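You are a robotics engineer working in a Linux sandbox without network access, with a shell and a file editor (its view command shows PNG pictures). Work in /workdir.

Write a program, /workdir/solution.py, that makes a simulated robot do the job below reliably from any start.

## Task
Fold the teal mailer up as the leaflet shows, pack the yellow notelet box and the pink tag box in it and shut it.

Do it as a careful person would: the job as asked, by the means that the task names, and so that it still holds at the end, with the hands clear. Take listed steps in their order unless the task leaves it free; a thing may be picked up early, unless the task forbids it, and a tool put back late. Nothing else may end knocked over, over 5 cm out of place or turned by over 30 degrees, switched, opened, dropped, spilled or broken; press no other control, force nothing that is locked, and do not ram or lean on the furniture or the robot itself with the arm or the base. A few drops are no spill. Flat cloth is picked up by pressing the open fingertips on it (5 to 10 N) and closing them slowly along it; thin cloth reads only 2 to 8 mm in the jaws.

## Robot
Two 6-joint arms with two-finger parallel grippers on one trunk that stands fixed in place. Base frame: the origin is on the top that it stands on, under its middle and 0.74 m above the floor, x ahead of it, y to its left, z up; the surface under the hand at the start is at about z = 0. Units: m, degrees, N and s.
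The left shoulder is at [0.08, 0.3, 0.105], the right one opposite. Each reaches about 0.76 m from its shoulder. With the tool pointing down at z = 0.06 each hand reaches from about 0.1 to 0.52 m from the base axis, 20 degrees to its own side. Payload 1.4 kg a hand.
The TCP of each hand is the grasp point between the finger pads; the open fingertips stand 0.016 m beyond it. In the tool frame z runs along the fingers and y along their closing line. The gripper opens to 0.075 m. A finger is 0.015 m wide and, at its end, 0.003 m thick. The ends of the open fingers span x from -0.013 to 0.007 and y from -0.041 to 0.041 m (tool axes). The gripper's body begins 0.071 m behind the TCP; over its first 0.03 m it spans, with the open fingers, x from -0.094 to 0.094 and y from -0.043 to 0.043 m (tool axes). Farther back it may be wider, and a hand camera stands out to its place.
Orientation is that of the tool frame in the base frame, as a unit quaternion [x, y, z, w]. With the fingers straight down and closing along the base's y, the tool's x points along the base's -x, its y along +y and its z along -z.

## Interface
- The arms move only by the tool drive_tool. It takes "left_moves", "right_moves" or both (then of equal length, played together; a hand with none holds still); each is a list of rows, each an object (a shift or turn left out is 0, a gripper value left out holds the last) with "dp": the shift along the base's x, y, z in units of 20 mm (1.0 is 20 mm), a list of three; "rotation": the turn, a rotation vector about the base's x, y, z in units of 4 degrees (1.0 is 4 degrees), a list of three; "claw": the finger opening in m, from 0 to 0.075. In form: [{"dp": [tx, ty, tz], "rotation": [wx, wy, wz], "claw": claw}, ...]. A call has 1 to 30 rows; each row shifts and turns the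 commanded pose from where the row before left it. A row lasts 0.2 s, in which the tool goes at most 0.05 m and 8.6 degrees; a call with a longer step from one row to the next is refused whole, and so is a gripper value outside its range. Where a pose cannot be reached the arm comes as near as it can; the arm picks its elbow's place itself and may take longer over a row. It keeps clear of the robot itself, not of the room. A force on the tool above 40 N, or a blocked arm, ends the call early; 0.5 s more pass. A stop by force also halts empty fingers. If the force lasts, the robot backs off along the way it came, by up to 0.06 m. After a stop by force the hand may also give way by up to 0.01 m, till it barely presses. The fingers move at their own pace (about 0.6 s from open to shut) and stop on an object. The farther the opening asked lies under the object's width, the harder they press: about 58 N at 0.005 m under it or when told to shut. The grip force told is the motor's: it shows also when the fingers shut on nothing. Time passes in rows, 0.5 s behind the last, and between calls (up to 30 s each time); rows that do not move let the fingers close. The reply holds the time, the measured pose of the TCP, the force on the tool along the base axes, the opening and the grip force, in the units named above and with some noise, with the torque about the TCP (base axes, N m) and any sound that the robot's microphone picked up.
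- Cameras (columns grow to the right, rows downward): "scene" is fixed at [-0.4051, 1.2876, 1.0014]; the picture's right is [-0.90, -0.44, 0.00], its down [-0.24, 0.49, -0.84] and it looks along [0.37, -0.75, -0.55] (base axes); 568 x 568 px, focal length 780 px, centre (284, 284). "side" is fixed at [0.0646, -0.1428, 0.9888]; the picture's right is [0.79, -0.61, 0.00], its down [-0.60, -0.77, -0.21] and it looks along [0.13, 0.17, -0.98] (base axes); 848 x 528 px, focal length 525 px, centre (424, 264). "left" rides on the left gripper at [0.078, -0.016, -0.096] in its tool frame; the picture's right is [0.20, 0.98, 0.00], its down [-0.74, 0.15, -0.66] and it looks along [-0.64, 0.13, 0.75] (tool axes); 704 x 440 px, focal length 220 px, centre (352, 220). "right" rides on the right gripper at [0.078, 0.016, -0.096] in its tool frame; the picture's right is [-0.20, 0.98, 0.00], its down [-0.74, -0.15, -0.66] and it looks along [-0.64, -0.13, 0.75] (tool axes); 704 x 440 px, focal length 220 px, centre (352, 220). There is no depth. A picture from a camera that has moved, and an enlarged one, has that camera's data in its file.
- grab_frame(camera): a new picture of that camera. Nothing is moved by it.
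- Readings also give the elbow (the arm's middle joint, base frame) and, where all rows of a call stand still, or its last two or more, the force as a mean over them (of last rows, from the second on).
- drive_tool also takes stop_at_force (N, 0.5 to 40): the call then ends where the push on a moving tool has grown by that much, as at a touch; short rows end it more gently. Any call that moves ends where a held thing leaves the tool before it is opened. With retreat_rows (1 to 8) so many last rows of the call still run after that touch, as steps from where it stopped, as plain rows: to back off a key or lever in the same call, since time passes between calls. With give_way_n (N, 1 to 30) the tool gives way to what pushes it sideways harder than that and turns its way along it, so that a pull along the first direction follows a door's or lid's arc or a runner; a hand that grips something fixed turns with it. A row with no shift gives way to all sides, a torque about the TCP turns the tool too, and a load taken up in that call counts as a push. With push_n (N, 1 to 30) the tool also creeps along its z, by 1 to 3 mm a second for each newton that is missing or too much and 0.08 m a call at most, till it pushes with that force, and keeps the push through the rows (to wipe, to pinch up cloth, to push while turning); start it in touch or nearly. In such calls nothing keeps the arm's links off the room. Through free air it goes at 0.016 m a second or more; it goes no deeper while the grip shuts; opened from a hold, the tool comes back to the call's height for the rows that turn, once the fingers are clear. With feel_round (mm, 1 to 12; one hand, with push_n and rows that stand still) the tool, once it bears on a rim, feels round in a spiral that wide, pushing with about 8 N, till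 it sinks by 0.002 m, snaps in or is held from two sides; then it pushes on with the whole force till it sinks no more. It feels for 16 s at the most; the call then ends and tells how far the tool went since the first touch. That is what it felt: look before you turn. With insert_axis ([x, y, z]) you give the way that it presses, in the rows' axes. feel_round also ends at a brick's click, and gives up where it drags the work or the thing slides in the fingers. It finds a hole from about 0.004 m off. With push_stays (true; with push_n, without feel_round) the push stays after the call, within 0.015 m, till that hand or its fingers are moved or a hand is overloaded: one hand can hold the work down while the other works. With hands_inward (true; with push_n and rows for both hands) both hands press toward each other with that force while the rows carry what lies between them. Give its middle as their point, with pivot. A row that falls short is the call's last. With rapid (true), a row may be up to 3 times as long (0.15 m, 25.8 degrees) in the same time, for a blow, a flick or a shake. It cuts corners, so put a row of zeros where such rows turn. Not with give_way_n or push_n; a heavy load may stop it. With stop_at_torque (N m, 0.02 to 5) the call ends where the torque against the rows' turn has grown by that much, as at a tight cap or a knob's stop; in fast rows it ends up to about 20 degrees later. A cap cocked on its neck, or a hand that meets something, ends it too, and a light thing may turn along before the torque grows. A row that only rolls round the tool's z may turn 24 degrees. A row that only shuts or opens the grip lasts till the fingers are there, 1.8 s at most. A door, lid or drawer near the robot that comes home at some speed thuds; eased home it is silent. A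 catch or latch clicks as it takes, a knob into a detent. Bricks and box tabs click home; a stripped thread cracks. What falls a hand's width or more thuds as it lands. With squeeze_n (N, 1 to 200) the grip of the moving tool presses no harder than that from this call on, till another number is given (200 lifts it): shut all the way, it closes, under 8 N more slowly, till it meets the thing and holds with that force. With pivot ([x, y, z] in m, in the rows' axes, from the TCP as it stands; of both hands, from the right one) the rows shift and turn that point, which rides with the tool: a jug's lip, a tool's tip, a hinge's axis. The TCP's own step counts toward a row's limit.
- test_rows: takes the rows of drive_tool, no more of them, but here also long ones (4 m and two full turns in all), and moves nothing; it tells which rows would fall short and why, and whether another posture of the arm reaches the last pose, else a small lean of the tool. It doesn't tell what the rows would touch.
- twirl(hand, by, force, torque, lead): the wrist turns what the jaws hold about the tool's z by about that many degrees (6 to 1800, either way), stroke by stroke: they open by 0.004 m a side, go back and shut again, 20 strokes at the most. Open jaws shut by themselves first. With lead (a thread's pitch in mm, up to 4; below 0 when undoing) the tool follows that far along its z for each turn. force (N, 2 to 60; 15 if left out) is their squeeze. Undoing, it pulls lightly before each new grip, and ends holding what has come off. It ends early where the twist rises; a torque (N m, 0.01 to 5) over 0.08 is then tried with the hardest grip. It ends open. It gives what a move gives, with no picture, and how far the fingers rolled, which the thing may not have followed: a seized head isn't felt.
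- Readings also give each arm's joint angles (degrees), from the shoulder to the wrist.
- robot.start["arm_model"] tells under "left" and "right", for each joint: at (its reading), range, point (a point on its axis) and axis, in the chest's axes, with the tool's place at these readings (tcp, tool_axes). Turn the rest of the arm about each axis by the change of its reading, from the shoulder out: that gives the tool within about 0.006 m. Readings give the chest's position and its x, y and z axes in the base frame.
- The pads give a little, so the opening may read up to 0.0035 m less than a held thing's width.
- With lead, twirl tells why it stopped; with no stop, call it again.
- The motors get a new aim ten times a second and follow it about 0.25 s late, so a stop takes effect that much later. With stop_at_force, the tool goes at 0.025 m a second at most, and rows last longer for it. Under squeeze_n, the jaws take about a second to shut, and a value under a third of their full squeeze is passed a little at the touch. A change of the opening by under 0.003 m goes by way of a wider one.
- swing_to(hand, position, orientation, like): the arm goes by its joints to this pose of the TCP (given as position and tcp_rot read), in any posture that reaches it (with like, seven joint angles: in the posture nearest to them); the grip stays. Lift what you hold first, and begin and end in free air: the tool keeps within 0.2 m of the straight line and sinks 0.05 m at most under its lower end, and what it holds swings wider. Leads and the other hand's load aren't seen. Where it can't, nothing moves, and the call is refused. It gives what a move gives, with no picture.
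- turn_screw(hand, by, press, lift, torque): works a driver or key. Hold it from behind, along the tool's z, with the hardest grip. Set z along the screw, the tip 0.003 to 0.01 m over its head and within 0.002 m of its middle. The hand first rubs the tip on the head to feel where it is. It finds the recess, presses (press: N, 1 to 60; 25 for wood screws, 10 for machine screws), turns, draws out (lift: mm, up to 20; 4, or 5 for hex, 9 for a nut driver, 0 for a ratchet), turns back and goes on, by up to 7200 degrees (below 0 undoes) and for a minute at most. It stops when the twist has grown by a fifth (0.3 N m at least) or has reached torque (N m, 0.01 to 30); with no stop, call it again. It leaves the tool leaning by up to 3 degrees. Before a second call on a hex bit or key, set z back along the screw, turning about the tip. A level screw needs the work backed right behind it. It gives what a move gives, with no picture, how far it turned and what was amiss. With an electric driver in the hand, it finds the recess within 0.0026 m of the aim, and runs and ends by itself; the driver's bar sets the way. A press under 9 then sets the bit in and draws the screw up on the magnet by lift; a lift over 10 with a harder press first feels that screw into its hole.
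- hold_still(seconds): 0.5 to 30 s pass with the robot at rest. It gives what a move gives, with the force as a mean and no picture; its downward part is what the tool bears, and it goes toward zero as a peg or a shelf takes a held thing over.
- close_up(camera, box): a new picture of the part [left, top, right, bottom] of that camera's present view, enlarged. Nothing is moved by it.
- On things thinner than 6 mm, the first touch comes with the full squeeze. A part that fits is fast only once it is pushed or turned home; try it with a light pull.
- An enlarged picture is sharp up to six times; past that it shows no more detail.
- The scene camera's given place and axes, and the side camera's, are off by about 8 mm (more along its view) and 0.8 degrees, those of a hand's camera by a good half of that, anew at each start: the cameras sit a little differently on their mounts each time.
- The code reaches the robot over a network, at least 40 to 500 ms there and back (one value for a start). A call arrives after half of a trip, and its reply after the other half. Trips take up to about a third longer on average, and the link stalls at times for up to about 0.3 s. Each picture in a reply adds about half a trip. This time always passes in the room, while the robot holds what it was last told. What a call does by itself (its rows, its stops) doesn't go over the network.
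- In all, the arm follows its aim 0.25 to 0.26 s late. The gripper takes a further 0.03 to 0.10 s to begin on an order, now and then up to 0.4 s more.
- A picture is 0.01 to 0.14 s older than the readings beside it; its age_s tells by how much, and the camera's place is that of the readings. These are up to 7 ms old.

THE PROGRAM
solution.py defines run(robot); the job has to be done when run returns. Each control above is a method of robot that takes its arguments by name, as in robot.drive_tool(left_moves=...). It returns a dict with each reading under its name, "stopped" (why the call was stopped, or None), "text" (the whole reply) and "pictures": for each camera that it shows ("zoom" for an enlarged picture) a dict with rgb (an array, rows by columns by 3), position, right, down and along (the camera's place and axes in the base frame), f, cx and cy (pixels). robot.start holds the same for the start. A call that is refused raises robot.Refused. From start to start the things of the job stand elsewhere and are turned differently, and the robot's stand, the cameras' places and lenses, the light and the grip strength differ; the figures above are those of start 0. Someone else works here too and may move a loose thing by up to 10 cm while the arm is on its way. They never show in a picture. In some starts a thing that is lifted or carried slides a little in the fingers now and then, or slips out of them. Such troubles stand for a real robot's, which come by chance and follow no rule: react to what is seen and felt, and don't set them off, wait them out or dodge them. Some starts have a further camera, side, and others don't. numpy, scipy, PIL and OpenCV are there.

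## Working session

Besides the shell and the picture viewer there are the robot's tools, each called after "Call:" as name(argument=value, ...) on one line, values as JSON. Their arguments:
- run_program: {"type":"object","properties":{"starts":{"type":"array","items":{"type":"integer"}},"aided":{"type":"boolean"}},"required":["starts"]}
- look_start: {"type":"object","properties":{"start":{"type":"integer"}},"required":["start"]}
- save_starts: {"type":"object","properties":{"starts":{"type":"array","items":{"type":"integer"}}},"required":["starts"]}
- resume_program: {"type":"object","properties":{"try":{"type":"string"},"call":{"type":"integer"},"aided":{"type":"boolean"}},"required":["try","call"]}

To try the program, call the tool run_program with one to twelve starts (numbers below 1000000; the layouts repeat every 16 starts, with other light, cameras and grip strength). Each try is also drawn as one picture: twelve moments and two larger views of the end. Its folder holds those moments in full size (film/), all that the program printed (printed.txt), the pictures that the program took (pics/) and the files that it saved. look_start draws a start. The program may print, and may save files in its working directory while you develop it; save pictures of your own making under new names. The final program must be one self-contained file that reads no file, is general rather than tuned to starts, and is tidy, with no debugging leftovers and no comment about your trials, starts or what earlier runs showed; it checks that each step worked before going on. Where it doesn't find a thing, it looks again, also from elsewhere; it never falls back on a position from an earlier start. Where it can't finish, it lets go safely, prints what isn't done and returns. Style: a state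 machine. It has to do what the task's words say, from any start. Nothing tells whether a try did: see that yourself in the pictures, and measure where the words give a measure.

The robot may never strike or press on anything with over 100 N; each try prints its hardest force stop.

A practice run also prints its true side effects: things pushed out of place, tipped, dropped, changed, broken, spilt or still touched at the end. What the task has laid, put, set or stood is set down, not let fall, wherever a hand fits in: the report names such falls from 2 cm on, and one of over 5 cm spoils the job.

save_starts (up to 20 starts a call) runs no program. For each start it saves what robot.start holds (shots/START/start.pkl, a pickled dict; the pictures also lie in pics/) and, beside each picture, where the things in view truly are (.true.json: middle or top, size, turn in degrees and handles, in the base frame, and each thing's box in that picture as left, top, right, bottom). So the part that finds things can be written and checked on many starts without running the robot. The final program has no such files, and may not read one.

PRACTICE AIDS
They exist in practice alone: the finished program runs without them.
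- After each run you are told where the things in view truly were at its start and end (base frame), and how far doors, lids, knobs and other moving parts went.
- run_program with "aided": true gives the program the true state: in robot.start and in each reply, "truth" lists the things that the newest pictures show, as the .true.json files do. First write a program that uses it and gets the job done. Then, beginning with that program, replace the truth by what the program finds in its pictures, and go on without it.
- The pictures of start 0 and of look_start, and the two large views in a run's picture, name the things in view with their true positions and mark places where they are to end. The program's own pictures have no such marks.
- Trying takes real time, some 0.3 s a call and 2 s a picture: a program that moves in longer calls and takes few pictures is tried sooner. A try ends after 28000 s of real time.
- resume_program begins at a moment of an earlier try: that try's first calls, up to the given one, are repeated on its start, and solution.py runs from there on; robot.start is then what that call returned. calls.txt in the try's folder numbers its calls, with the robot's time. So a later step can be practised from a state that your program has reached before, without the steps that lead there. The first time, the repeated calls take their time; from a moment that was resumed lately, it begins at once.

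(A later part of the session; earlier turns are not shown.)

```bash
cd /workdir; cat src/d_room.py src/e_sight.py
```

```text
# ---------------------------------------------------------------- clearance

FINGER_BALLS = np.array([(-1, 1, 12, 5), (-4, 3, -8, 8), (-18, 3, -6, 5), (-4, 7, -32, 9), (-22, 7, -26, 9),
                         (-39, 7, -28, 7), (-6, 11, -57, 12), (-32, 11, -55, 12), (-58, 11, -52, 11),
                         (-85, 11, -63, 11)]) * MM
PALM_BALLS = np.array([(x, y, -81, 13) for x in (-86, -59, -32, -6) for y in (-30, 0, 30)] +
                      [(-44, 0, z, 31) for z in (-115, -145)] + [(5, 0, -114, 10), (42, 0, -110, 14)]) * MM
FINGERS = 2 * len(FINGER_BALLS)
HAND = FINGERS + len(PALM_BALLS) + 1
UPPER_ARM = slice(HAND, HAND + 6)
LINK_RADIUS = 0.046
WRIST_BALLS = np.array([(37, 9, 33), (0, -2, 32), (-30, -16, 25)]) * MM
POST_FOOT, POST_TOP = np.array([-0.007, -0.002, 0.098]), np.array([-0.147, 0, 0.5])
POST_DRUMS = (0.063, 0.054), (0.041, 0.098)  # radius and height
POLE_RADIUS = 0.032
ARM_DRUM, ARM_PLATE = (0.04, 0.166), (0.05, 0.117, 0.045)
UNREACHABLE = -1.0
DETOURS = (0, 0, 40), (0, 0, 90), (-40, 0, 15), (-60, 0, 60), (0, 0, 150)


def hull(arm, q, opening, camera=0.026):
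    """Balls (x, y, z, radius) that fill fingers, palm, camera, links and what is carried."""
    T, P, A = arm.chain(q)
    finger = FINGER_BALLS + (0, opening / 2, 0, 0)
    hand = np.vstack([finger, finger * (1, -1, 1, 1), PALM_BALLS, np.r_[arm.mount[:3, 3], camera]])
    hand[:, :3] = carry(T, hand[:, :3])
    links = np.vstack([np.linspace(P[1], P[2], 6), np.linspace(P[2], P[3], 7), (P[3] + P[4]) / 2])
    wrist = P[4] + WRIST_BALLS[:, :2] @ [A[4], unit(P[3] - P[4] - 0.04 * A[4])]
    return np.vstack([hand, np.c_[links, np.full(len(links), LINK_RADIUS)], np.c_[wrist, WRIST_BALLS[:, 2]],
                      np.c_[carry(T, arm.load[:, :3]), arm.load[:, 3]]])


def ball_gap(a, b):
    return (np.linalg.norm(a[:, None, :3] - b[None, :, :3], axis=2) - a[:, None, 3] - b[None, :, 3]).min()


def drum_gap(balls, foot, radius, height):
    aside = np.linalg.norm(balls[:, :2] - foot[:2], axis=1) - radius
    return (np.hypot(np.maximum(aside, 0), np.maximum(balls[:, 2] - height, 0)) - balls[:, 3]).min()


def post_gap(balls):
    pole = POST_TOP - POST_FOOT
    d = balls[:, :3] - POST_FOOT
    d -= np.clip(d @ pole / (pole @ pole), 0, 2)[:, None] * pole
    return min([(np.linalg.norm(d, axis=1) - POLE_RADIUS - balls[:, 3]).min()] +
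               [drum_gap(balls, POST_FOOT, *drum) for drum in POST_DRUMS])


def base_gap(balls, foot):
    d = np.maximum(np.abs(balls[:, :3] - foot) - ARM_PLATE, 0)
    return min((np.linalg.norm(d, axis=1) - balls[:, 3]).min(), drum_gap(balls, foot, *ARM_DRUM))


def within(points, corners):
    """Which points of a plane lie in a polygon."""
    sides = np.roll(corners, -1, 0) - corners
    d = points[:, None, :2] - corners
    level = (d[..., 1] < 0) != (d[..., 1] < sides[:, 1])
    return (level & (d[..., 0] < d[..., 1] * sides[:, 0] / (sides[:, 1] + 1e-15))).sum(1) % 2 == 1


def plate_gap(balls, T, corners, thickness):
    """Gap to a plate whose underside has these corners in the plane z = 0 of the pose T."""
    X = carry(inverse(T), balls[:, :3])
    sides = np.roll(corners, -1, 0) - corners
    d = X[:, None, :2] - corners
    along = np.clip((d * sides).sum(2) / ((sides * sides).sum(1) + 1e-12), 0, 1)
    aside = np.linalg.norm(d - along[..., None] * sides, axis=2).min(1)
    over = np.maximum(np.abs(X[:, 2] - thickness / 2) - thickness / 2, 0)
    return (np.hypot(np.where(within(X, corners), 0, aside), over) - balls[:, 3]).min()


def rectangle(length, width):
    return np.array([(1, 1), (-1, 1), (-1, -1), (1, -1)]) * (length / 2, width / 2)


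class Stance:
    """An arm at one pose: the space it truly fills, and that which the robot's own guard reckons with."""

    def __init__(self, arm, q, opening, force=np.zeros(3)):
        told = q + arm.torques(q, force) / STIFFNESS
        self.arm, self.q = arm, q
        self.true = hull(arm, q + arm.bend(q, 0), opening, 0.016) + np.r_[arm.error[BASE], 0]
        self.told = hull(arm, told, opening)
        self.slack = min(arm.slack(q), arm.slack(told))

    def own_gap(self):
        """The least gap to the table, the post, the arms' bases and the joints' ends (a degree for 3 mm)."""
        foot = self.arm.foot
        gaps = [3 * MM * (self.slack - 1), (self.true[FINGERS:, 2] - self.true[FINGERS:, 3]).min()]
        for balls in (self.true, self.told):
            gaps += [post_gap(balls), base_gap(balls[:HAND], foot), base_gap(balls[:HAND], foot * (1, -1, 1))]
        gaps.append(ball_gap(self.told[:HAND], self.told[UPPER_ARM]) - 0.003)
        return min(gaps)

    def gap_to(self, other):
        return min(ball_gap(self.true, other.true), ball_gap(self.told, other.told))


class Room:
    """Knows what stands where, and finds free ways for the hands."""

    def __init__(self, body):
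        self.body = body
        self.plates = {}                     # name: (pose, corners, thickness)

    def stances(self, hand, poses, opening, force=np.zeros(3)):
        """The arm at each of the poses, or None if one is out of reach."""
        arm, q, found = self.body.arms[hand], None, []
        for T in poses:
            q, miss = arm.reach(T, q)
            if miss > 1e-3:
                return None
            found.append(Stance(arm, q, opening, force))
        return found

    def now(self, hand):
        arm = self.body.arms[hand]
        stance = Stance(arm, arm.q, arm.width)
        stance.told = hull(arm, arm.aim, arm.width)
        return stance

    def gap(self, stances, plates=(), others=()):
        """The least gap of the stances to the robot, to the plates and to the other arm's stances."""
        if stances is None:
            return UNREACHABLE
        balls = np.vstack([s.true for s in stances])
        return min([s.own_gap() for s in stances] + [plate_gap(balls, *plate) for plate in plates] +
                   [s.gap_to(o) for s in stances for o in others])

    def way(self, hand, goal, opening, plates):
        """Poses that lead to the goal, as clear of everything as can be, and their least gap."""
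        arm, start = self.body.arms[hand], self.body.where(hand)
        other = [self.now(partner(hand))]
        first, (last, miss) = arm.q, arm.reach(goal)
        if miss > 1e-3:
            raise Trouble(f"the {hand} hand cannot reach")

        def least(qs):
            return self.gap([Stance(arm, q, opening) for q in qs], plates, other)

        def beside(T, shift):
            q, miss = arm.reach(shifted(T, np.array(shift) * MM))
            return [np.clip(q, arm.limits[:, 0] + 0.05, arm.limits[:, 1] - 0.05)] if miss < 1e-3 else []

        enough = min(0.012, least([first]) - 0.002, least([last]) - 0.002)
        rest = [arm.reach(rest_pose(arm))[0]]
        routes = [[]]
        for shift in DETOURS:
            up, down = beside(start, shift), beside(goal, shift)
            routes += [down, up, up + down]
        routes += [rest] + [beside(start, shift) + rest + beside(goal, shift) for shift in DETOURS[1:]]
        best = None
        for route in routes:
            knots = [first] + route + [last]
            qs = np.vstack([np.linspace(a, b, int(np.abs(b - a).max() / 0.09) + 3) for a, b in zip(knots, knots[1:])])
            found = least(qs), knots
            if best is None or found[0] > best[0]:
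                best = found
            if found[0] >= enough:
                break
        return [T for a, b in zip(best[1], best[1][1:]) for T in arm.sweep(a, b)], best[0]


def partner(hand):
    return HANDS[1 - HANDS.index(hand)]


def facing(along, x_axis):
    """The tool's orientation from the way its fingers point and the side its camera is on."""
    z = unit(along)
    x = unit(x_axis - z * np.dot(x_axis, z))
    return np.stack([x, np.cross(z, x), z], 1)


def rest_pose(arm):
    out = EX
    return pose(arm.foot + 0.2 * out + 0.19 * EZ, facing(0.55 * out - EZ, -out))


# ---------------------------------------------------------------- sight

FIXED_BALLS = np.vstack([np.c_[np.linspace(POST_FOOT, POST_TOP, 12), np.full(12, POLE_RADIUS)],
                         [(*POST_FOOT[:2], 0.03, 0.066)],
                         [(0.06, y, z, 0.05) for y in (-0.3, 0.3) for z in (0.03, 0.08, 0.13)]])
ROUGH, FINE = (0.02, 0.07), (0.0012, 0.004)  # how far a hand may be from where it is thought to be, in m and radians
CELL = 0.005                                 # of the map of the table
LEANING = pose(R=turn(EX, 60))               # the leaflet's board, from its foot
MAP_X, MAP_Y = np.arange(-0.3, 0.95, CELL), np.arange(-0.75, 0.75, CELL)


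def white_point(pictures):
    """A camera's colour cast, from the greyish things that fill most of its pictures."""
    rgb = np.vstack([picture["rgb"][::5, ::5].reshape(-1, 3) for picture in pictures]).astype(float)
    rgb = rgb[(rgb.min(1) > 50) & (rgb.max(1) < 245) & (rgb.min(1) > 0.68 * rgb.max(1))]
    return np.median(rgb / rgb.mean(1, keepdims=True), 0) if len(rgb) else np.ones(3)


def colour_layers(rgb):
    """How much each pixel has of each colour: 0 on grey and wood, about 1 on the thing. Plain is not dark nor glare."""
    r, g, b = cv2.split(cv2.GaussianBlur(rgb.astype(np.float32), (0, 0), 0.7))
    light = (r + g + b) / np.percentile((r + g + b)[::4, ::4], 60)
    return {"teal": (g - r) / (g + r + 12) / 0.36,
            "yellow": (g - b - 1.5 * np.maximum(np.abs(r - g - 0.3 * (g - b)) - 8, 0)) / (g + b + 30) / 0.1,
            "pink": (r - g - 1.5 * np.maximum(g - b, 0)) / (r + g + 30) / 0.11,
            "plain": ((light > 0.45) & (light < 1.3)).astype(np.float32)}


def rim(corners, step=0.004):
    """Points along a polygon's sides, the direction of the side at each and its outward normal."""
    points, directions = [], []
    for a, b in zip(corners, np.roll(corners, -1, 0)):
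        count = int(np.linalg.norm(b - a) / step)
        points += [a + (b - a) * (k + 0.5) / count for k in range(count)]
        directions += [unit(b - a)] * count
    along = np.c_[directions, np.zeros(len(points))]
    return np.c_[points, np.zeros(len(points))], along, np.cross(along, EZ)


class View:
    """A picture, where it was taken from, and the balls of the robot that hide things in it."""

    def __init__(self, picture, white, balls, arm):
        self.picture, self.arm = picture, arm
        self.tool, self.mount = camera_pose(picture), np.eye(4)
        if arm:
            self.posture = arm.solve(self.tool @ inverse(arm.mount), arm.q)[0], arm.heading
            self.update()
        self.layers = colour_layers(picture["rgb"] / white)
        self.size = np.array(picture["rgb"].shape[1::-1])
        balls = np.vstack([balls, FIXED_BALLS])
        centres = carry(inverse(self.camera()), balls[:, :3])
        self.balls = np.c_[centres, balls[:, 3]][np.linalg.norm(centres, axis=1) > balls[:, 3] + 0.01]

    def update(self):
        self.tool, self.mount = self.arm.true_pose(*self.posture), self.arm.true_mount()

    def camera(self, nudge=np.zeros(6)):
        return pose(self.tool[:3, 3] + nudge[:3], exp_rot(nudge[3:]) @ self.tool[:3, :3]) @ self.mount

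    def rays(self, pixels):
        return np.c_[(pixels - (self.picture["cx"], self.picture["cy"])) / self.picture["f"], np.ones(len(pixels))]

    def value(self, colour, pixels):
        return map_coordinates(self.layers[colour], [pixels[..., 1] - 0.5, pixels[..., 0] - 0.5], order=1, cval=np.nan)

    def shows(self, X):
        """Which points, given in the camera's frame, lie in the picture and are not behind the robot."""
        shown = (X[:, 2] > 0.03) & (np.abs(project(self.picture, X) - self.size / 2) < self.size / 2 - 2).all(1)
        X = X[shown]
        far = np.linalg.norm(X, axis=1, keepdims=True)
        along = X / far @ self.balls[:, :3].T
        aside = (self.balls[:, :3] ** 2).sum(1) - along ** 2
        shown[shown] = ~((along > 0) & (along < far) & (aside < self.balls[:, 3] ** 2)).any(1)
        return shown

    def depths(self, plates, camera, pixels):
        """How deep the plates lie at these pixels; infinite where there is none."""
        rays, depths = self.rays(pixels), np.full(len(pixels), np.inf)
        for T, corners, thickness in plates:
            C = inverse(T) @ camera
            local = rays @ C[:3, :3].T
            t = (np.clip(C[2, 3], 0, thickness) - C[2, 3]) / (local[:, 2] + 1e-12)
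            hit = (t > 0) & within(C[:3, 3] + t[:, None] * local, corners)
            depths[hit] = np.minimum(depths[hit], t[hit])
        return depths

    def outline(self, plates, camera, cuts):
        """Points on the outline of the plates and, with cuts, on their other rims that are in view.

        For each: its plate, its place on that, its pixel, its outward normal and whether it is on the outline.
        """
        parts = []
        for index, (T, corners, thickness) in enumerate(plates):
            points, along, out = rim(corners)
            points[:, 2] = np.clip((inverse(T) @ camera)[2, 3], 0, thickness)
            X = [carry(inverse(camera) @ T, points + MM * d) for d in (0, along, out)]
            parts.append((np.full(len(points), index), points, *X))
        index, points, *X = (np.concatenate(column) for column in zip(*parts))
        spots, further, outward = (project(self.picture, x) for x in X)
        normals = (further - spots)[:, ::-1] * (1, -1)
        lengths = np.linalg.norm(normals, axis=1, keepdims=True) + 1e-9
        normals *= np.sign((normals * (outward - spots)).sum(1, keepdims=True)) / lengths
        keep = self.shows(X[0]) & (lengths[:, 0] > 0.15)
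        outer = keep.copy()
        for beyond in (2.5, 6):
            outer[outer] = np.isinf(self.depths(plates, camera, (spots + beyond * normals)[outer]))
        inner = keep & ~outer & cuts & (((X[2] - X[0]) * X[0]).sum(1) < -0.3 * MM * np.linalg.norm(X[0], axis=1))
        inner[inner] = self.depths(plates, camera, spots[inner]) > X[0][inner, 2] - 0.004
        points[inner, 2] = CARD * MM / 2
        T = (inverse(camera) @ np.array([plate[0] for plate in plates]))[index]
        spots = project(self.picture, np.einsum("nij,nj->ni", T[:, :3, :3], points) + T[:, :3, 3])
        return [column[outer | inner] for column in (index, points, spots, normals, outer)]

    def edges(self, colour, spots, normals, outer, reach):
        """How far along each normal the colour ends, or a cut edge breaks it; NaN where not within reach (pixels)."""
        steps = np.arange(-reach - 3, reach + 3.1, 0.5)
        v = self.value(colour, spots[:, None] + normals[:, None] * steps[:, None])
        steps, before, behind = steps[6:-6], v[:, :-12], v[:, 12:]
        ends = np.where((before > 0.55) & (behind < 0.35), v[:, 4:-8] - v[:, 8:-4], 0)
        breaks = np.minimum(np.minimum(before, behind), 1) - v[:, 6:-6]
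        drop = np.nan_to_num(np.where(outer[:, None], ends, breaks))
        best = np.argmax(np.minimum(drop, 0.8) * np.exp(-0.5 * (steps / reach) ** 2), 1)
        most = drop[np.arange(len(best)), best]
        weights = np.maximum(drop - most[:, None] / 2, 0) * (np.abs(steps - steps[best, None]) <= 2)
        return np.where(most > 0.25, weights @ steps / (weights.sum(1) + 1e-9), np.nan)

    def grid(self):
        return np.mgrid[2:self.size[0]:4, 2:self.size[1]:4].reshape(2, -1).T.astype(float)

    def beside(self, plates):
        """A picture that is 0 on and near the plates and 1 elsewhere."""
        free = np.isinf(self.depths(plates, self.camera(), self.grid())).reshape(len(range(2, self.size[0], 4)), -1)
        return cv2.resize(cv2.erode(free.T.astype(np.float32), np.ones((5, 5))), tuple(self.size.tolist()))

    def filling(self, colour, plates, camera):
        """How many pixels of a grid should show the plates, and how many of them have their colour."""
        pixels = self.grid()
        depths = self.depths(plates, camera, pixels)
        pixels, depths = pixels[np.isfinite(depths)], depths[np.isfinite(depths)]
        pixels = pixels[self.shows(self.rays(pixels) * depths[:, None])]
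        return np.array([len(pixels), (self.value(colour, pixels) > 0.4).sum()])


class Fit:
    """Lays a model's outline on the edges of a colour. The model makes plates from numbers of the given spread."""

    def __init__(self, views, colour, model, spread, play=FINE, reaches=(20, 14, 9, 6, 4, 3), cuts=False):
        self.views, self.colour, self.model, self.count, self.cuts = views, colour, model, len(spread), cuts
        self.scale = np.r_[spread, np.tile(np.repeat(play, 3), len(views))]
        x = np.zeros(len(self.scale))
        for reach in reaches:
            self.match(x, reach)
            for _ in range(3):
                misses = self.misses(x)
                J = np.stack([self.misses(x + 1e-4 * e) - misses for e in np.eye(len(x))], 1) / 1e-4
                weighted = J.T / (1 + (misses / max(0.6, reach / 5)) ** 2) / max(1, reach / 5) ** 2
                self.sureness = weighted @ J
                x -= np.linalg.solve(self.sureness + np.eye(len(x)), weighted @ misses + x)
        close = np.abs(self.misses(x)) < 1.5
        self.hits = int((close & np.concatenate([pair[4] for pair in self.pairs])).sum())
        self.cut_hits = int(close.sum()) - self.hits
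        self.numbers, self.cameras = (x * self.scale)[:self.count], self.placed(x)[1]
        self.plates = model(self.numbers)

    def placed(self, x):
        x = x * self.scale
        return x[:self.count], [view.camera(nudge) for view, nudge in zip(self.views, x[self.count:].reshape(-1, 6))]

    def match(self, x, reach):
        numbers, cameras = self.placed(x)
        plates = self.model(numbers)
        self.pairs, self.wanted = [], 0
        for view, camera in zip(self.views, cameras):
            index, points, spots, normals, outer = view.outline(plates, camera, self.cuts and reach < 15)
            ends = view.edges(self.colour, spots, normals, outer, reach)
            self.wanted += outer.sum()
            self.pairs.append([column[np.isfinite(ends)] for column in (
                index, points, spots + ends[:, None] * normals, normals, outer)])

    def misses(self, x):
        numbers, cameras = self.placed(x)
        poses, misses = np.array([plate[0] for plate in self.model(numbers)]), []
        for view, camera, (index, points, edges, normals, _) in zip(self.views, cameras, self.pairs):
            T = (inverse(camera) @ poses)[index]
            spots = project(view.picture, np.einsum("nij,nj->ni", T[:, :3, :3], points) + T[:, :3, 3])
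            misses.append(((spots - edges) * normals).sum(1))
        return np.concatenate(misses)

    def share(self):
        """The share of the outline that lies on edges."""
        return self.hits / max(self.wanted, 1)

    def worth(self):
        """For comparing models of one thing in the same views."""
        return self.hits + self.cut_hits - (self.wanted - self.hits)

    def filled(self):
        """The share of the model that has the colour."""
        wanted, found = sum(view.filling(self.colour, self.plates, camera) for view, camera in zip(self.views, self.cameras))
        return found / max(wanted, 1)


def table_map(views, colour, height, least=0.45):
    """Seen from above at a height: up to 1 where the views show the colour, down to -1 where they do not."""
    X = np.stack(np.meshgrid(MAP_X, MAP_Y, [height], indexing="ij"), -1).reshape(-1, 3)
    votes, weights = np.zeros(len(X)), np.zeros(len(X))
    for view in views:
        local = carry(inverse(view.camera()), X)
        shown = view.shows(local)
        pixels = project(view.picture, local[shown])
        vote = np.where(view.value(colour, pixels) > least, 1, -view.value("plain", pixels))
        steep = (view.camera()[2, 3] / np.linalg.norm(local[shown], axis=1)) ** 2
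        votes[shown] += steep * vote
        weights[shown] += steep * np.abs(vote)
    return (votes / (weights + 0.03)).reshape(len(MAP_X), -1).astype(np.float32)


def best_places(seen, polygons, yaws, count):
    """Where a flat shape lies best on the map, with the colour inside it and none in a band around."""
    half = int(max(np.abs(np.linalg.norm(p, axis=1)).max() for p in polygons) / CELL) + 6
    seen, found = cv2.copyMakeBorder(seen, half, half, half, half, cv2.BORDER_CONSTANT), []
    for yaw in np.radians(yaws):
        shape = np.zeros((2 * half + 1,) * 2, np.float32)
        for polygon in polygons:
            cells = polygon @ spin(EZ, yaw)[:2, :2].T / CELL + half
            cv2.fillPoly(shape, [np.round(16 * cells[:, ::-1]).astype(np.int32)], 1.0, shift=4)
        band = cv2.dilate(shape, np.ones((9, 9))) - shape
        scores = cv2.filter2D(seen, -1, shape) + cv2.filter2D(np.maximum(seen, 0), -1, 0.5 * shape - 1.5 * band)
        _, score, _, (j, i) = cv2.minMaxLoc(scores[half:-half, half:-half])
        found.append((score / shape.sum(), flat_pose(MAP_X[i], MAP_Y[j], yaw)))
    chosen = []
    for score, place in sorted(found, key=lambda f: -f[0]):
        if score > 0.1 and all(np.abs(gap(place, other) / np.repeat((0.04, 0.4), 3)).max() > 1 for other in chosen):
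            chosen.append(place)
    return chosen[:count]


def leaflet_plates(views, mailer):
    """The leaflet's leaning board and its prop, found by its three rows of teal drawings, if they are in view."""
    yaws, columns = np.radians(np.arange(0, 360, 3)), np.arange(-202.5, 203, 15)
    scores, half = np.zeros((len(yaws), len(MAP_X), len(MAP_Y)), np.float32), 55
    for view in views:
        view.layers["drawn"] = view.layers["teal"] * view.beside(mailer)
    # the way up the board, and the width of the drawings there
    for up, width in ((8, 0), (35, 90), (70, 90), (98, 0), (125, 60), (160, 30), (186, 0), (215, 90), (240, 30), (270, 0)):
        maps = [table_map([view], "drawn", up * MM * LEANING[2, 1], 0.2) for view in views]
        seen = np.pad(np.max(maps, 0).clip(0), half)
        signs = np.where(np.abs((columns + 67.5) % 135 - 67.5) < width / 2, 1, -1)
        for score, yaw in zip(scores, yaws):
            points = carry(flat_pose(0, 0, yaw) @ LEANING, np.outer(columns, EX) + up * EY) * MM
            for sign, (i, j) in zip(signs, np.round(points[:, :2] / CELL).astype(int) + half):
                score += sign * seen[i:i + len(MAP_X), j:j + len(MAP_Y)]
    k, i, j = np.unravel_index(np.argmax(scores), scores.shape)
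    if scores[k, i, j] < 18:
        return {}
    foot = flat_pose(MAP_X[i], MAP_Y[j], yaws[k])
    return {"leaflet": (foot @ LEANING, rectangle(0.42, 0.306) + (0, 0.153), 0.001),
            "prop": (foot @ pose((0, 0.195, 0), turn(EX, 120)), rectangle(0.42, 0.195) + (0, 0.0975), 0.001)}


def sighting(view, place):
    """The tool's pose in the flat blank's frame as a view shows it, with a weight for its misses, or None."""
    blank = mailer_plates(place, {})
    fit = Fit([view], "teal", lambda _: blank, [], ROUGH, (36, 30, 20, 12, 8, 5, 4, 3))
    if fit.hits < 40 or fit.share() < 0.7:
        return None
    doubt = 4 * np.linalg.inv(fit.sureness + np.eye(6)) * np.outer(fit.scale, fit.scale)
    weight = np.linalg.inv(np.linalg.cholesky(doubt + np.diag(np.repeat((0.0007, 0.004), 3) ** 2)))
    return view, inverse(place) @ fit.cameras[0] @ inverse(view.arm.mount), weight


def calibrate(arms, views, place):
    """Finds what the arms' readings miss from views of the flat blank. Returns its place and the views that fit."""
    def placed(x):
        for arm, error in zip(arms, x[3:].reshape(2, -1)):
            arm.error = ERROR_MEAN + error * ERROR_SPREAD
        return place @ flat_pose(*(x[:3] * (0.05, 0.05, 0.2)))

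    def misses(x):
        blank = placed(x)
        return np.concatenate([x] + [weight @ gap(view.arm.true_pose(*view.posture) @ view.arm.true_mount() @
                                                  inverse(view.arm.mount), blank @ seen)
                                     for view, seen, weight in sightings])

    for _ in range(2):
        sightings = [found for found in (sighting(view, place) for view in views) if found]
        first = np.concatenate([np.zeros(3)] + [(arm.error - ERROR_MEAN) / ERROR_SPREAD for arm in arms])
        best = least_squares(misses, first, loss="cauchy", f_scale=3, ftol=1e-3, max_nfev=12).x
        left = np.linalg.norm(misses(best)[len(best):].reshape(-1, 6), axis=1)
        place = placed(best)
        for view in views:
            view.update()
    return place, [found[0] for found, miss in zip(sightings, left) if miss < 6]


def box_faces(size, T):
    """The top and the four sides of a box as plates."""
    return [(T @ pose(size[2] * EZ), rectangle(*size[:2]), 0.0)] + [
        (T @ pose(R=turn(EZ, 90 * k)) @ pose((0, -size[1 - k % 2] / 2, size[2] / 2), turn(EX, 90)),
         rectangle(size[k % 2], size[2]), 0.0) for k in range(4)]


def box_place(views, colour, size, height=0.0):
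    """Where a box of this colour and size lies at a height, or None if the views do not show it well enough."""
    found = [(14, None)]
    for guess in best_places(table_map(views, colour, height + size[2]), [rectangle(*size[:2])], range(0, 180, 10), 6):
        def placed(x):
            return shifted(guess @ flat_pose(*x), height * EZ)

        near = [view for view in views if view.shows(carry(inverse(view.camera()), [placed((0, 0, 0))[:3, 3]]))[0]]
        if near:
            fit = Fit(near, colour, lambda x: box_faces(size, placed(x)), (0.02, 0.02, 0.4), (0.003, 0.01))
            found.append((fit.share() * min(fit.filled() + 0.2, 0.7) * min(fit.hits, 60), placed(fit.numbers)))
    return max(found, key=lambda f: f[0])[1]
```

```bash
cd /workdir; cat src/f_hands.py src/f_look.py; cat vd.py d4.py lk.py kc.sh
```

```text
# ---------------------------------------------------------------- hand moves in the mailer's frame

def sin(degrees):
    return np.sin(np.radians(degrees))


def cos(degrees):
    return np.cos(np.radians(degrees))


def tool(side, tilt=0, lean=0, roll=0, yaw=0):
    """A hand that comes from one side, its camera outward and its jaws closing along y.

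    Roll turns the camera to the front; tilt takes the wrist out to that side, lean takes it to the front.
    """
    return (turn(EZ, yaw) @ turn(EX, lean) @ turn(EY, side * tilt) @ turn(EZ, -side * roll) @
            facing(-EZ, side * EX))


def at(point, R, toward=None, opening=0.0):
    """The pose that puts the fingertips at a point (mm), or the tip of the finger that lies toward a direction."""
    offset = TIP_POINT if toward is None else TIP_POINT + EY * np.sign(R[:, 1] @ toward) * opening / 2
    return pose(np.array(point, float) * MM - R @ offset + 0.005 * abs(R[2, 0]) * EZ, R)


def grip_on(u, v, way, flip=1):
    """The pose that pinches the flat blank at a point (mm), the wrist lying that way (degrees) from it."""
    back = np.array([cos(way), sin(way), 0])
    R = facing(-back, flip * np.cross(EZ, back))
    return pose(np.array([u, v, CARD / 2]) * MM - R @ TIP_POINT, R)


def between(rows, count):
    """Rows of numbers with that many steps from each to the next."""
    rows = np.array(rows, float)
    return np.vstack([np.linspace(a, b, count + 1)[1:] for a, b in zip(rows, rows[1:])])


def best_of(options, score):
    """The option with the highest score, and that score."""
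    scores = [score(option) for option in options]
    return options[int(np.argmax(scores))], max(scores)


class Hands:
    """Moves the hands round the mailer, whose place and folds it keeps."""

    def __init__(self, robot):
        self.robot = robot
        self.body = Body(robot)
        self.room = Room(self.body)
        self.place = np.eye(4)
        self.folds = {name: 0.0 for name in PANELS}

    def card(self, names=PANELS):
        return mailer_plates(self.place, self.folds, names)

    def things(self):
        return list(self.room.plates.values())

    def stances(self, hand, poses, opening=0.0, force=(0, 0, 0), place=None):
        place = self.place if place is None else place
        return self.room.stances(hand, [place @ T for T in poses], opening, place[:3, :3] @ force)

    def here(self, hand):
        return inverse(self.place) @ self.body.where(hand)

    def tip(self, hand, toward=None):
        """Where the fingertips are (mm), or the tip of the finger that lies toward a direction."""
        T = self.here(hand)
        return (T[:3, 3] - at((0, 0, 0), T[:3, :3], toward, self.body.arms[hand].claw)[:3, 3]) / MM

    def run(self, paths, claws=None, pushes=None, still=0, leeway=0.0, point=TIP_POINT):
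        """Runs poses, and forces to push with, given in the mailer's frame. It may end a leeway (m) short."""
        why = self.body.follow({h: [self.place @ T for T in path] for h, path in paths.items()}, claws or {},
                               {h: np.array(f, float) @ self.place[:3, :3].T for h, f in (pushes or {}).items()},
                               still, point)
        if why:
            self.note(why)
        if why and any(np.linalg.norm(gap(self.here(h), path[-1])[:3]) > leeway for h, path in paths.items()):
            raise Trouble(why)

    def trace(self, hand, poses, claw=None, push=None, **options):
        self.run({hand: poses}, None if claw is None else {hand: claw}, None if push is None else {hand: push},
                 **options)

    def slide(self, hand, *goals, speed=0.015, **options):
        self.trace(hand, self.body.line(self.here(hand), goals, speed), **options)

    def travel(self, hand, goal, claw=None, still=0):
        """Goes to a pose by a way that is clear of everything."""
        arm = self.body.arms[hand]
        opening = max(arm.width, claw or 0)
        path, room = self.room.way(hand, self.place @ goal, opening, self.things() + self.card())
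        if room < 0: self.note(f"travel room {room * 1000:.0f}", hand)
        self.trace(hand, [inverse(self.place) @ T for T in path], claw, still=still)

    def rest(self, hand):
        arm = self.body.arms[hand]
        if np.abs(gap(self.body.where(hand), rest_pose(arm))).max() > 0.03:
            self.travel(hand, inverse(self.place) @ rest_pose(arm))
        if np.abs((arm.aim - arm.q) / FRICTION).max() > 1.8:
            self.body.swing(hand, rest_pose(arm))

    def leave(self, hand, *shifts, claw=None):
        self.withdraw(hand, *(shifts or [(0, 0, 50)]), claw=claw)
        self.rest(hand)

    def press(self, hand, T, force, claw, height=0.04):
        """Comes down on a pose from above and keeps pressing there."""
        self.travel(hand, shifted(T, height * EZ), claw)
        heights = np.r_[np.arange(height - 0.012, 0.012, -0.012), 0.012, 0.012, 0.009, 0.006, 0.003, np.zeros(5)]
        shares = np.r_[np.zeros(len(heights) - 4), 0.25, 0.5, 0.75, 1]
        self.trace(hand, [shifted(T, z * EZ) for z in heights], push=np.outer(shares, -force * EZ))

    def withdraw(self, hand, *shifts, claw=None):
        """Stops pushing, and leaves by these shifts (mm)."""
        T = self.here(hand)
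        self.body.arms[hand].needs = Arm.needs
        goals = [shifted(T, d * MM) for d in np.cumsum(np.array(shifts, float), 0)]
        self.trace(hand, [T] * (2 if claw is None else 4) + self.body.line(T, goals, 0.015), claw, leeway=0.03)

    def wait(self, seconds):
        self.body.take(self.robot.hold_still(seconds=seconds))


# ---------------------------------------------------------------- looking

BOXES = {"yellow notelet box": np.array([100, 56, 17]) * MM, "pink tag box": np.array([85, 46, 17]) * MM}
SURVEY = (0, 0.17, 0.17, 22, 0), (-10, 0.17, 0.15, 10, -100), (20, 0.18, 0.16, 20, 70), (75, 0.2, 0.15, 15, 30)
WIDER_SURVEY = (30, 0.2, 0.22, 40, 0), (-15, 0.18, 0.2, 30, -50), (50, 0.17, 0.16, 15, 100), (0, 0.15, 0.13, 5, -115)
PERCHES = (55, 0.16, 0.22, 30, 40), (50, 0.2, 0.17, 35, 0)


def box_plate(name, T):
    return T, rectangle(*BOXES[name][:2]), BOXES[name][2]


def perch(arm, bearing, radius, height, tilt, roll):
    """A pose high beside the arm's own base. Bearing and roll count toward the other arm."""
    inward = -np.sign(arm.foot[1])
    Z = turn(EZ, inward * bearing)
    return pose(arm.foot + radius * Z @ EX + height * EZ,
                Z @ turn(EY, -tilt) @ turn(EZ, inward * roll) @ facing(-EZ, -EX))


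def close_poses(arm, point):
    """Poses of many turns from which the hand's camera sees the table round a point."""
    out = unit(point - arm.foot)
    across = np.cross(EZ, out)
    centre = arm.foot + out * np.clip(np.linalg.norm(point - arm.foot), 0.28, 0.42)
    return [pose(centre + np.array(shift) * MM @ [out, across, EZ],
                 turn(across, -tilt) @ turn(out, lean) @ turn(EZ, roll) @ facing(-EZ, -out))
            for *shift, tilt, lean, roll in [(-20, 0, 130, 10, 0, 0), (0, 40, 70, 20, -15, 70), (0, 0, 60, 50, 0, 85),
                                             (30, 0, 50, 8, 0, 20), (-40, 0, 60, 15, 25, 0), (0, -40, 70, 20, 15, -70),
                                             (0, 0, 60, 50, 0, -85), (20, 0, 90, 15, -25, -20)]]


def likeliest_place(views, place, folds):
    """Of many places round one, that at which most of the mailer falls on teal."""
    poses = panel_poses(folds)
    points = np.vstack([carry(poses[name], np.c_[0.9 * p.corners + 0.1 * p.corners.mean(0), np.zeros(len(p.corners))])
                        for name, p in PANELS.items()])
    shifts = np.mgrid[-0.12:0.121:0.01, -0.12:0.121:0.01, 0:1].reshape(3, -1).T
    found = []
    for yaw in np.radians(np.arange(-45, 46, 5)):
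        turned = place @ flat_pose(0, 0, yaw)
        scores = -np.linalg.norm(shifts, axis=1)
        for view in views:
            X = carry(inverse(view.camera()), carry(turned, points) + shifts[:, None])
            scores += np.nan_to_num(view.value("teal", project(view.picture, X)).clip(0, 0.6), nan=0.3).mean(1) * 10
        found.append((scores.max(), shifted(turned, shifts[np.argmax(scores)])))
    return max(found, key=lambda f: f[0])[1]


def fit_mailer(views, place, folds):
    """Measures place and folds, beginning from a guess. Returns how well they fit, and them."""
    rolled = [side for side in SIDES if folds[strip_names(side)[1]] > 75]
    hidden = [name for side in rolled for name in strip_names(side)[1:] + [ear_name(side, end) for end in ENDS]]
    free = [name for name in list(PANELS)[1:] if name not in hidden]

    def state(x):
        return place @ flat_pose(*x[:3]), {**folds, **{name: folds[name] + d for name, d in zip(free, x[3:])}}

    spread = [0.012, 0.012, 0.08] + [10 if abs(folds[name]) > 8 else 3 for name in free]
    fit = Fit(views, "teal", lambda x: mailer_plates(*state(x)), spread, reaches=(30, 20, 14, 9, 6, 4, 3), cuts=True)
    return fit, *state(fit.numbers)


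class Eyes(Hands):
    """Finds the things in pictures, and keeps track of the mailer."""

    def __init__(self, robot):
        super().__init__(robot)
        self.samples = {camera: [picture] for camera, picture in robot.start["pictures"].items()}
        self.measured = dict(self.folds)

    def view(self, camera):
        picture = self.body.picture(camera)
        self.samples[camera] = (self.samples[camera] + [picture])[:9]
        balls = np.vstack([self.room.now(hand).true for hand in HANDS])
        return View(picture, white_point(self.samples[camera]), balls, self.body.arms.get(camera))

    def views_from(self, hand, poses):
        """The hand's views from those of the poses that are clear of everything."""
        views, plates = [], self.things() + self.card()
        for T in poses:
            if self.room.gap(self.room.stances(hand, [T], 0), plates, [self.room.now(partner(hand))]) > 0.012:
                self.travel(hand, inverse(self.place) @ T, 0.0, still=1)
                views.append(self.view(hand))
        return views

    def look_round(self, perches, near=None):
        """Each hand's views from these perches, and from close over a point."""
        views = []
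        for hand, arm in self.body.arms.items():
            poses = [perch(arm, *numbers) for numbers in perches] + ([] if near is None else close_poses(arm, near))
            views += self.views_from(hand, poses)
            self.rest(hand)
        return views

    def calibrate(self, views, place):
        """Sets the arms and the mailer's place by views of the flat blank. Tells how many fit for each hand."""
        arms = list(self.body.arms.values())
        self.place, good = calibrate(arms, views, place)
        return [sum(view.arm is arm for view in good) for arm in arms]

    def find_blank(self):
        """Looks round for the flat blank. Returns the views."""
        views = []
        for perches in (SURVEY, WIDER_SURVEY):
            views += self.look_round(perches)
            for place in best_places(table_map(views, "teal", CARD * MM), [p.corners for p in PANELS.values()],
                                     range(0, 360, 5), 3):
                if sum(self.calibrate(views, place)) >= 3:
                    return views
        raise Trouble("the flat mailer is nowhere to be seen")

    def find_boxes(self, names, views):
        """Looks for boxes on the table in the views, and then from elsewhere."""
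        others = (lambda: views, lambda: self.look_round(SURVEY), lambda: self.look_round(WIDER_SURVEY),
                  lambda: [self.view("scene")])
        for more in others:
            seen = more()
            places = {name: box_place(seen, name.split()[0], BOXES[name]) for name in names}
            self.room.plates.update({name: box_plate(name, T) for name, T in places.items() if T is not None})
            names = [name for name in names if places[name] is None]
            if not names:
                return
        raise Trouble(f"the {names[0]} is nowhere to be seen")

    def mailer_views(self, hands, numbers):
        views = []
        for hand in hands:
            views += self.views_from(hand, [perch(self.body.arms[hand], *numbers)])
            self.rest(hand)
        return views

    def guesses(self):
        """The folds as they should be now, and as they are if some of what was done since the last look has failed."""
        groups = [strip_names(side) for side in SIDES]
        groups += [[name] for name in PANELS if not any(name in group for group in groups)]
        moved = [group for group in groups if abs(self.folds[group[0]] - self.measured[group[0]]) > 25]
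        return [self.folds] + [self.measured] * (len(moved) > 1) + [
            {**self.folds, **{name: self.measured[name] + share * (self.folds[name] - self.measured[name]) for name in group}}
            for group in moved for share in (0, 0.6)]

    def look(self, hands=HANDS):
        """Measures the mailer's place and folds, from a second side if they are not clear from the first."""
        views, place = [], self.place
        for numbers in PERCHES:
            views += self.mailer_views(hands, numbers)
            for again in (False, True) if views else ():
                place = likeliest_place(views, self.place, self.folds) if again else place
                fits = [fit_mailer(views, place, folds) for folds in self.guesses()]
                fit, place, folds = max(fits, key=lambda f: f[0].worth() + 8 * (f is fits[0]))
                self.note(f"fit {fit.hits}/{fit.wanted} {[int(f[0].worth()) for f in fits]}")
                if fit.hits > 80 and fit.share() > 0.72:
                    self.place, self.folds, self.measured = place, folds, dict(folds)
                    return
        raise Trouble("the mailer cannot be made out")
"vision dev helpers"
from off import *
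from scipy.optimize import least_squares
def recs(run): return [pickle.load(open(f,'rb')) for f in sorted(glob.glob(glob.glob(f'runs/{run}*')[0]+'/rec*.pkl'))]
def arms_of(r):
    A={}
    for h in HANDS: A[h]=Arm.__new__(Arm); A[h].__dict__.update(r['arms'][h])
    return A
def draw(fit,name=None,scale=1):
    ims=[]
    for v,c in zip(fit.views,fit.cameras):
        im=np.ascontiguousarray(v.picture['rgb'][:,:,::-1]).copy(); i,p,s,n,o=v.outline(fit.plates,c,fit.cuts); e=v.edges(fit.colour,s,n,o,3)
        for a,b in zip(s,e): cv2.circle(im,tuple(int(t) for t in a),1,(0,255,255) if abs(b)<1.5 else (0,0,255),-1)
        ims.append(im)
    im=np.hstack(ims)
    if name: cv2.imwrite(name,im)
    return im

def views_of(R,A=None):
    W={h:white_point([r['picture'] for r in R if r['cam']==h]) for h in {r['cam'] for r in R}}; V=[]
    A=A or arms_of(R[0])
    for r in R:
        a=arms_of(r); balls=np.vstack([Stance(b,b.q,b.width).true for b in a.values()])
        arm=A.get(r['cam'])
        if arm: arm.q,arm.heading=a[r['cam']].q,a[r['cam']].heading
        V.append(View(r['picture'],W[r['cam']],balls,arm))
    return A,V
def surveyed(run):
    R=recs(run)[:8]; A,V=views_of(R)
    P=best_places(table_map(V,'teal',0.003),[p.corners for p in PANELS.values()],range(0,360,5),3)
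    B,good=calibrate([A[h] for h in HANDS],V,P[0]); return R,A,V,B,good
RUNS=[f'069_start{n}' for n in (16,17,18,19,20,21,23,24,26,27,29,30)]+['067_start31']

def load_look(f):
    L=pickle.load(open(f,'rb')); V=[]
    for w,white in zip(L['views'],L['whites']):
        v=View.__new__(View); v.__dict__.update(w); v.arm=None; v.layers=colour_layers(w['picture']['rgb']/white); V.append(v)
    return L,V
def flat_blank(p): return mailer_plates(p,{})
def plates_of(place,folds):
    P=panel_poses(folds); return [(place@P[n],PANELS[n].corners,CARD*MM) for n in PANELS]
from vd import *
for f in sorted(glob.glob(f'runs/{sys.argv[1]}*/look*.pkl')):
    L,V=load_look(f); V=[v for v,c in zip(V,L['cams']) if c in HANDS]; P=L['place']@flat_pose(.07,-.05,.3)
    p=likeliest_place(V,P,L['folds']); d=inverse(L['true'])@p; fit,pl,fo=fit_mailer(V,p,L['folds']); e=inverse(L['true'])@pl
    print(f[-6:-4],np.round(d[:2,3]*1000),round(np.degrees(yaw_of(d))),np.round(e[:2,3]*1000),f'{fit.hits}/{fit.wanted}',fit.cut_hits,end=' ; ')
import pickle,cv2,numpy as np,sys,glob
run=glob.glob(f'runs/{sys.argv[1]}*')[0]; ims=[]; H=int(sys.argv[2])
for k in sys.argv[3:]:
    L=pickle.load(open(f'{run}/look{int(k):02d}.pkl','rb')); print(k,L['tag'],L['cams'])
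    ims.append(np.hstack([cv2.resize(w['picture']['rgb'],None,fx=H/w['picture']['rgb'].shape[0],fy=H/w['picture']['rgb'].shape[0],interpolation=cv2.INTER_AREA)[:H,:,::-1] for w in L['views']]))
w=max(i.shape[1] for i in ims); cv2.imwrite('v/a.png',np.vstack([np.pad(i,((0,0),(0,w-i.shape[1]),(0,0))) for i in ims]))
#!/bin/bash
# kept states of a run with their call numbers
d=$(ls -d runs/$1*); grep kept $d/printed.txt | while read a n t; do awk -v t=$t -v n=$n '$4=="hold_still" && ($2-t)^2<0.05 {print n,$1}' $d/calls.txt; done | tr '\n' ';'; echo
```

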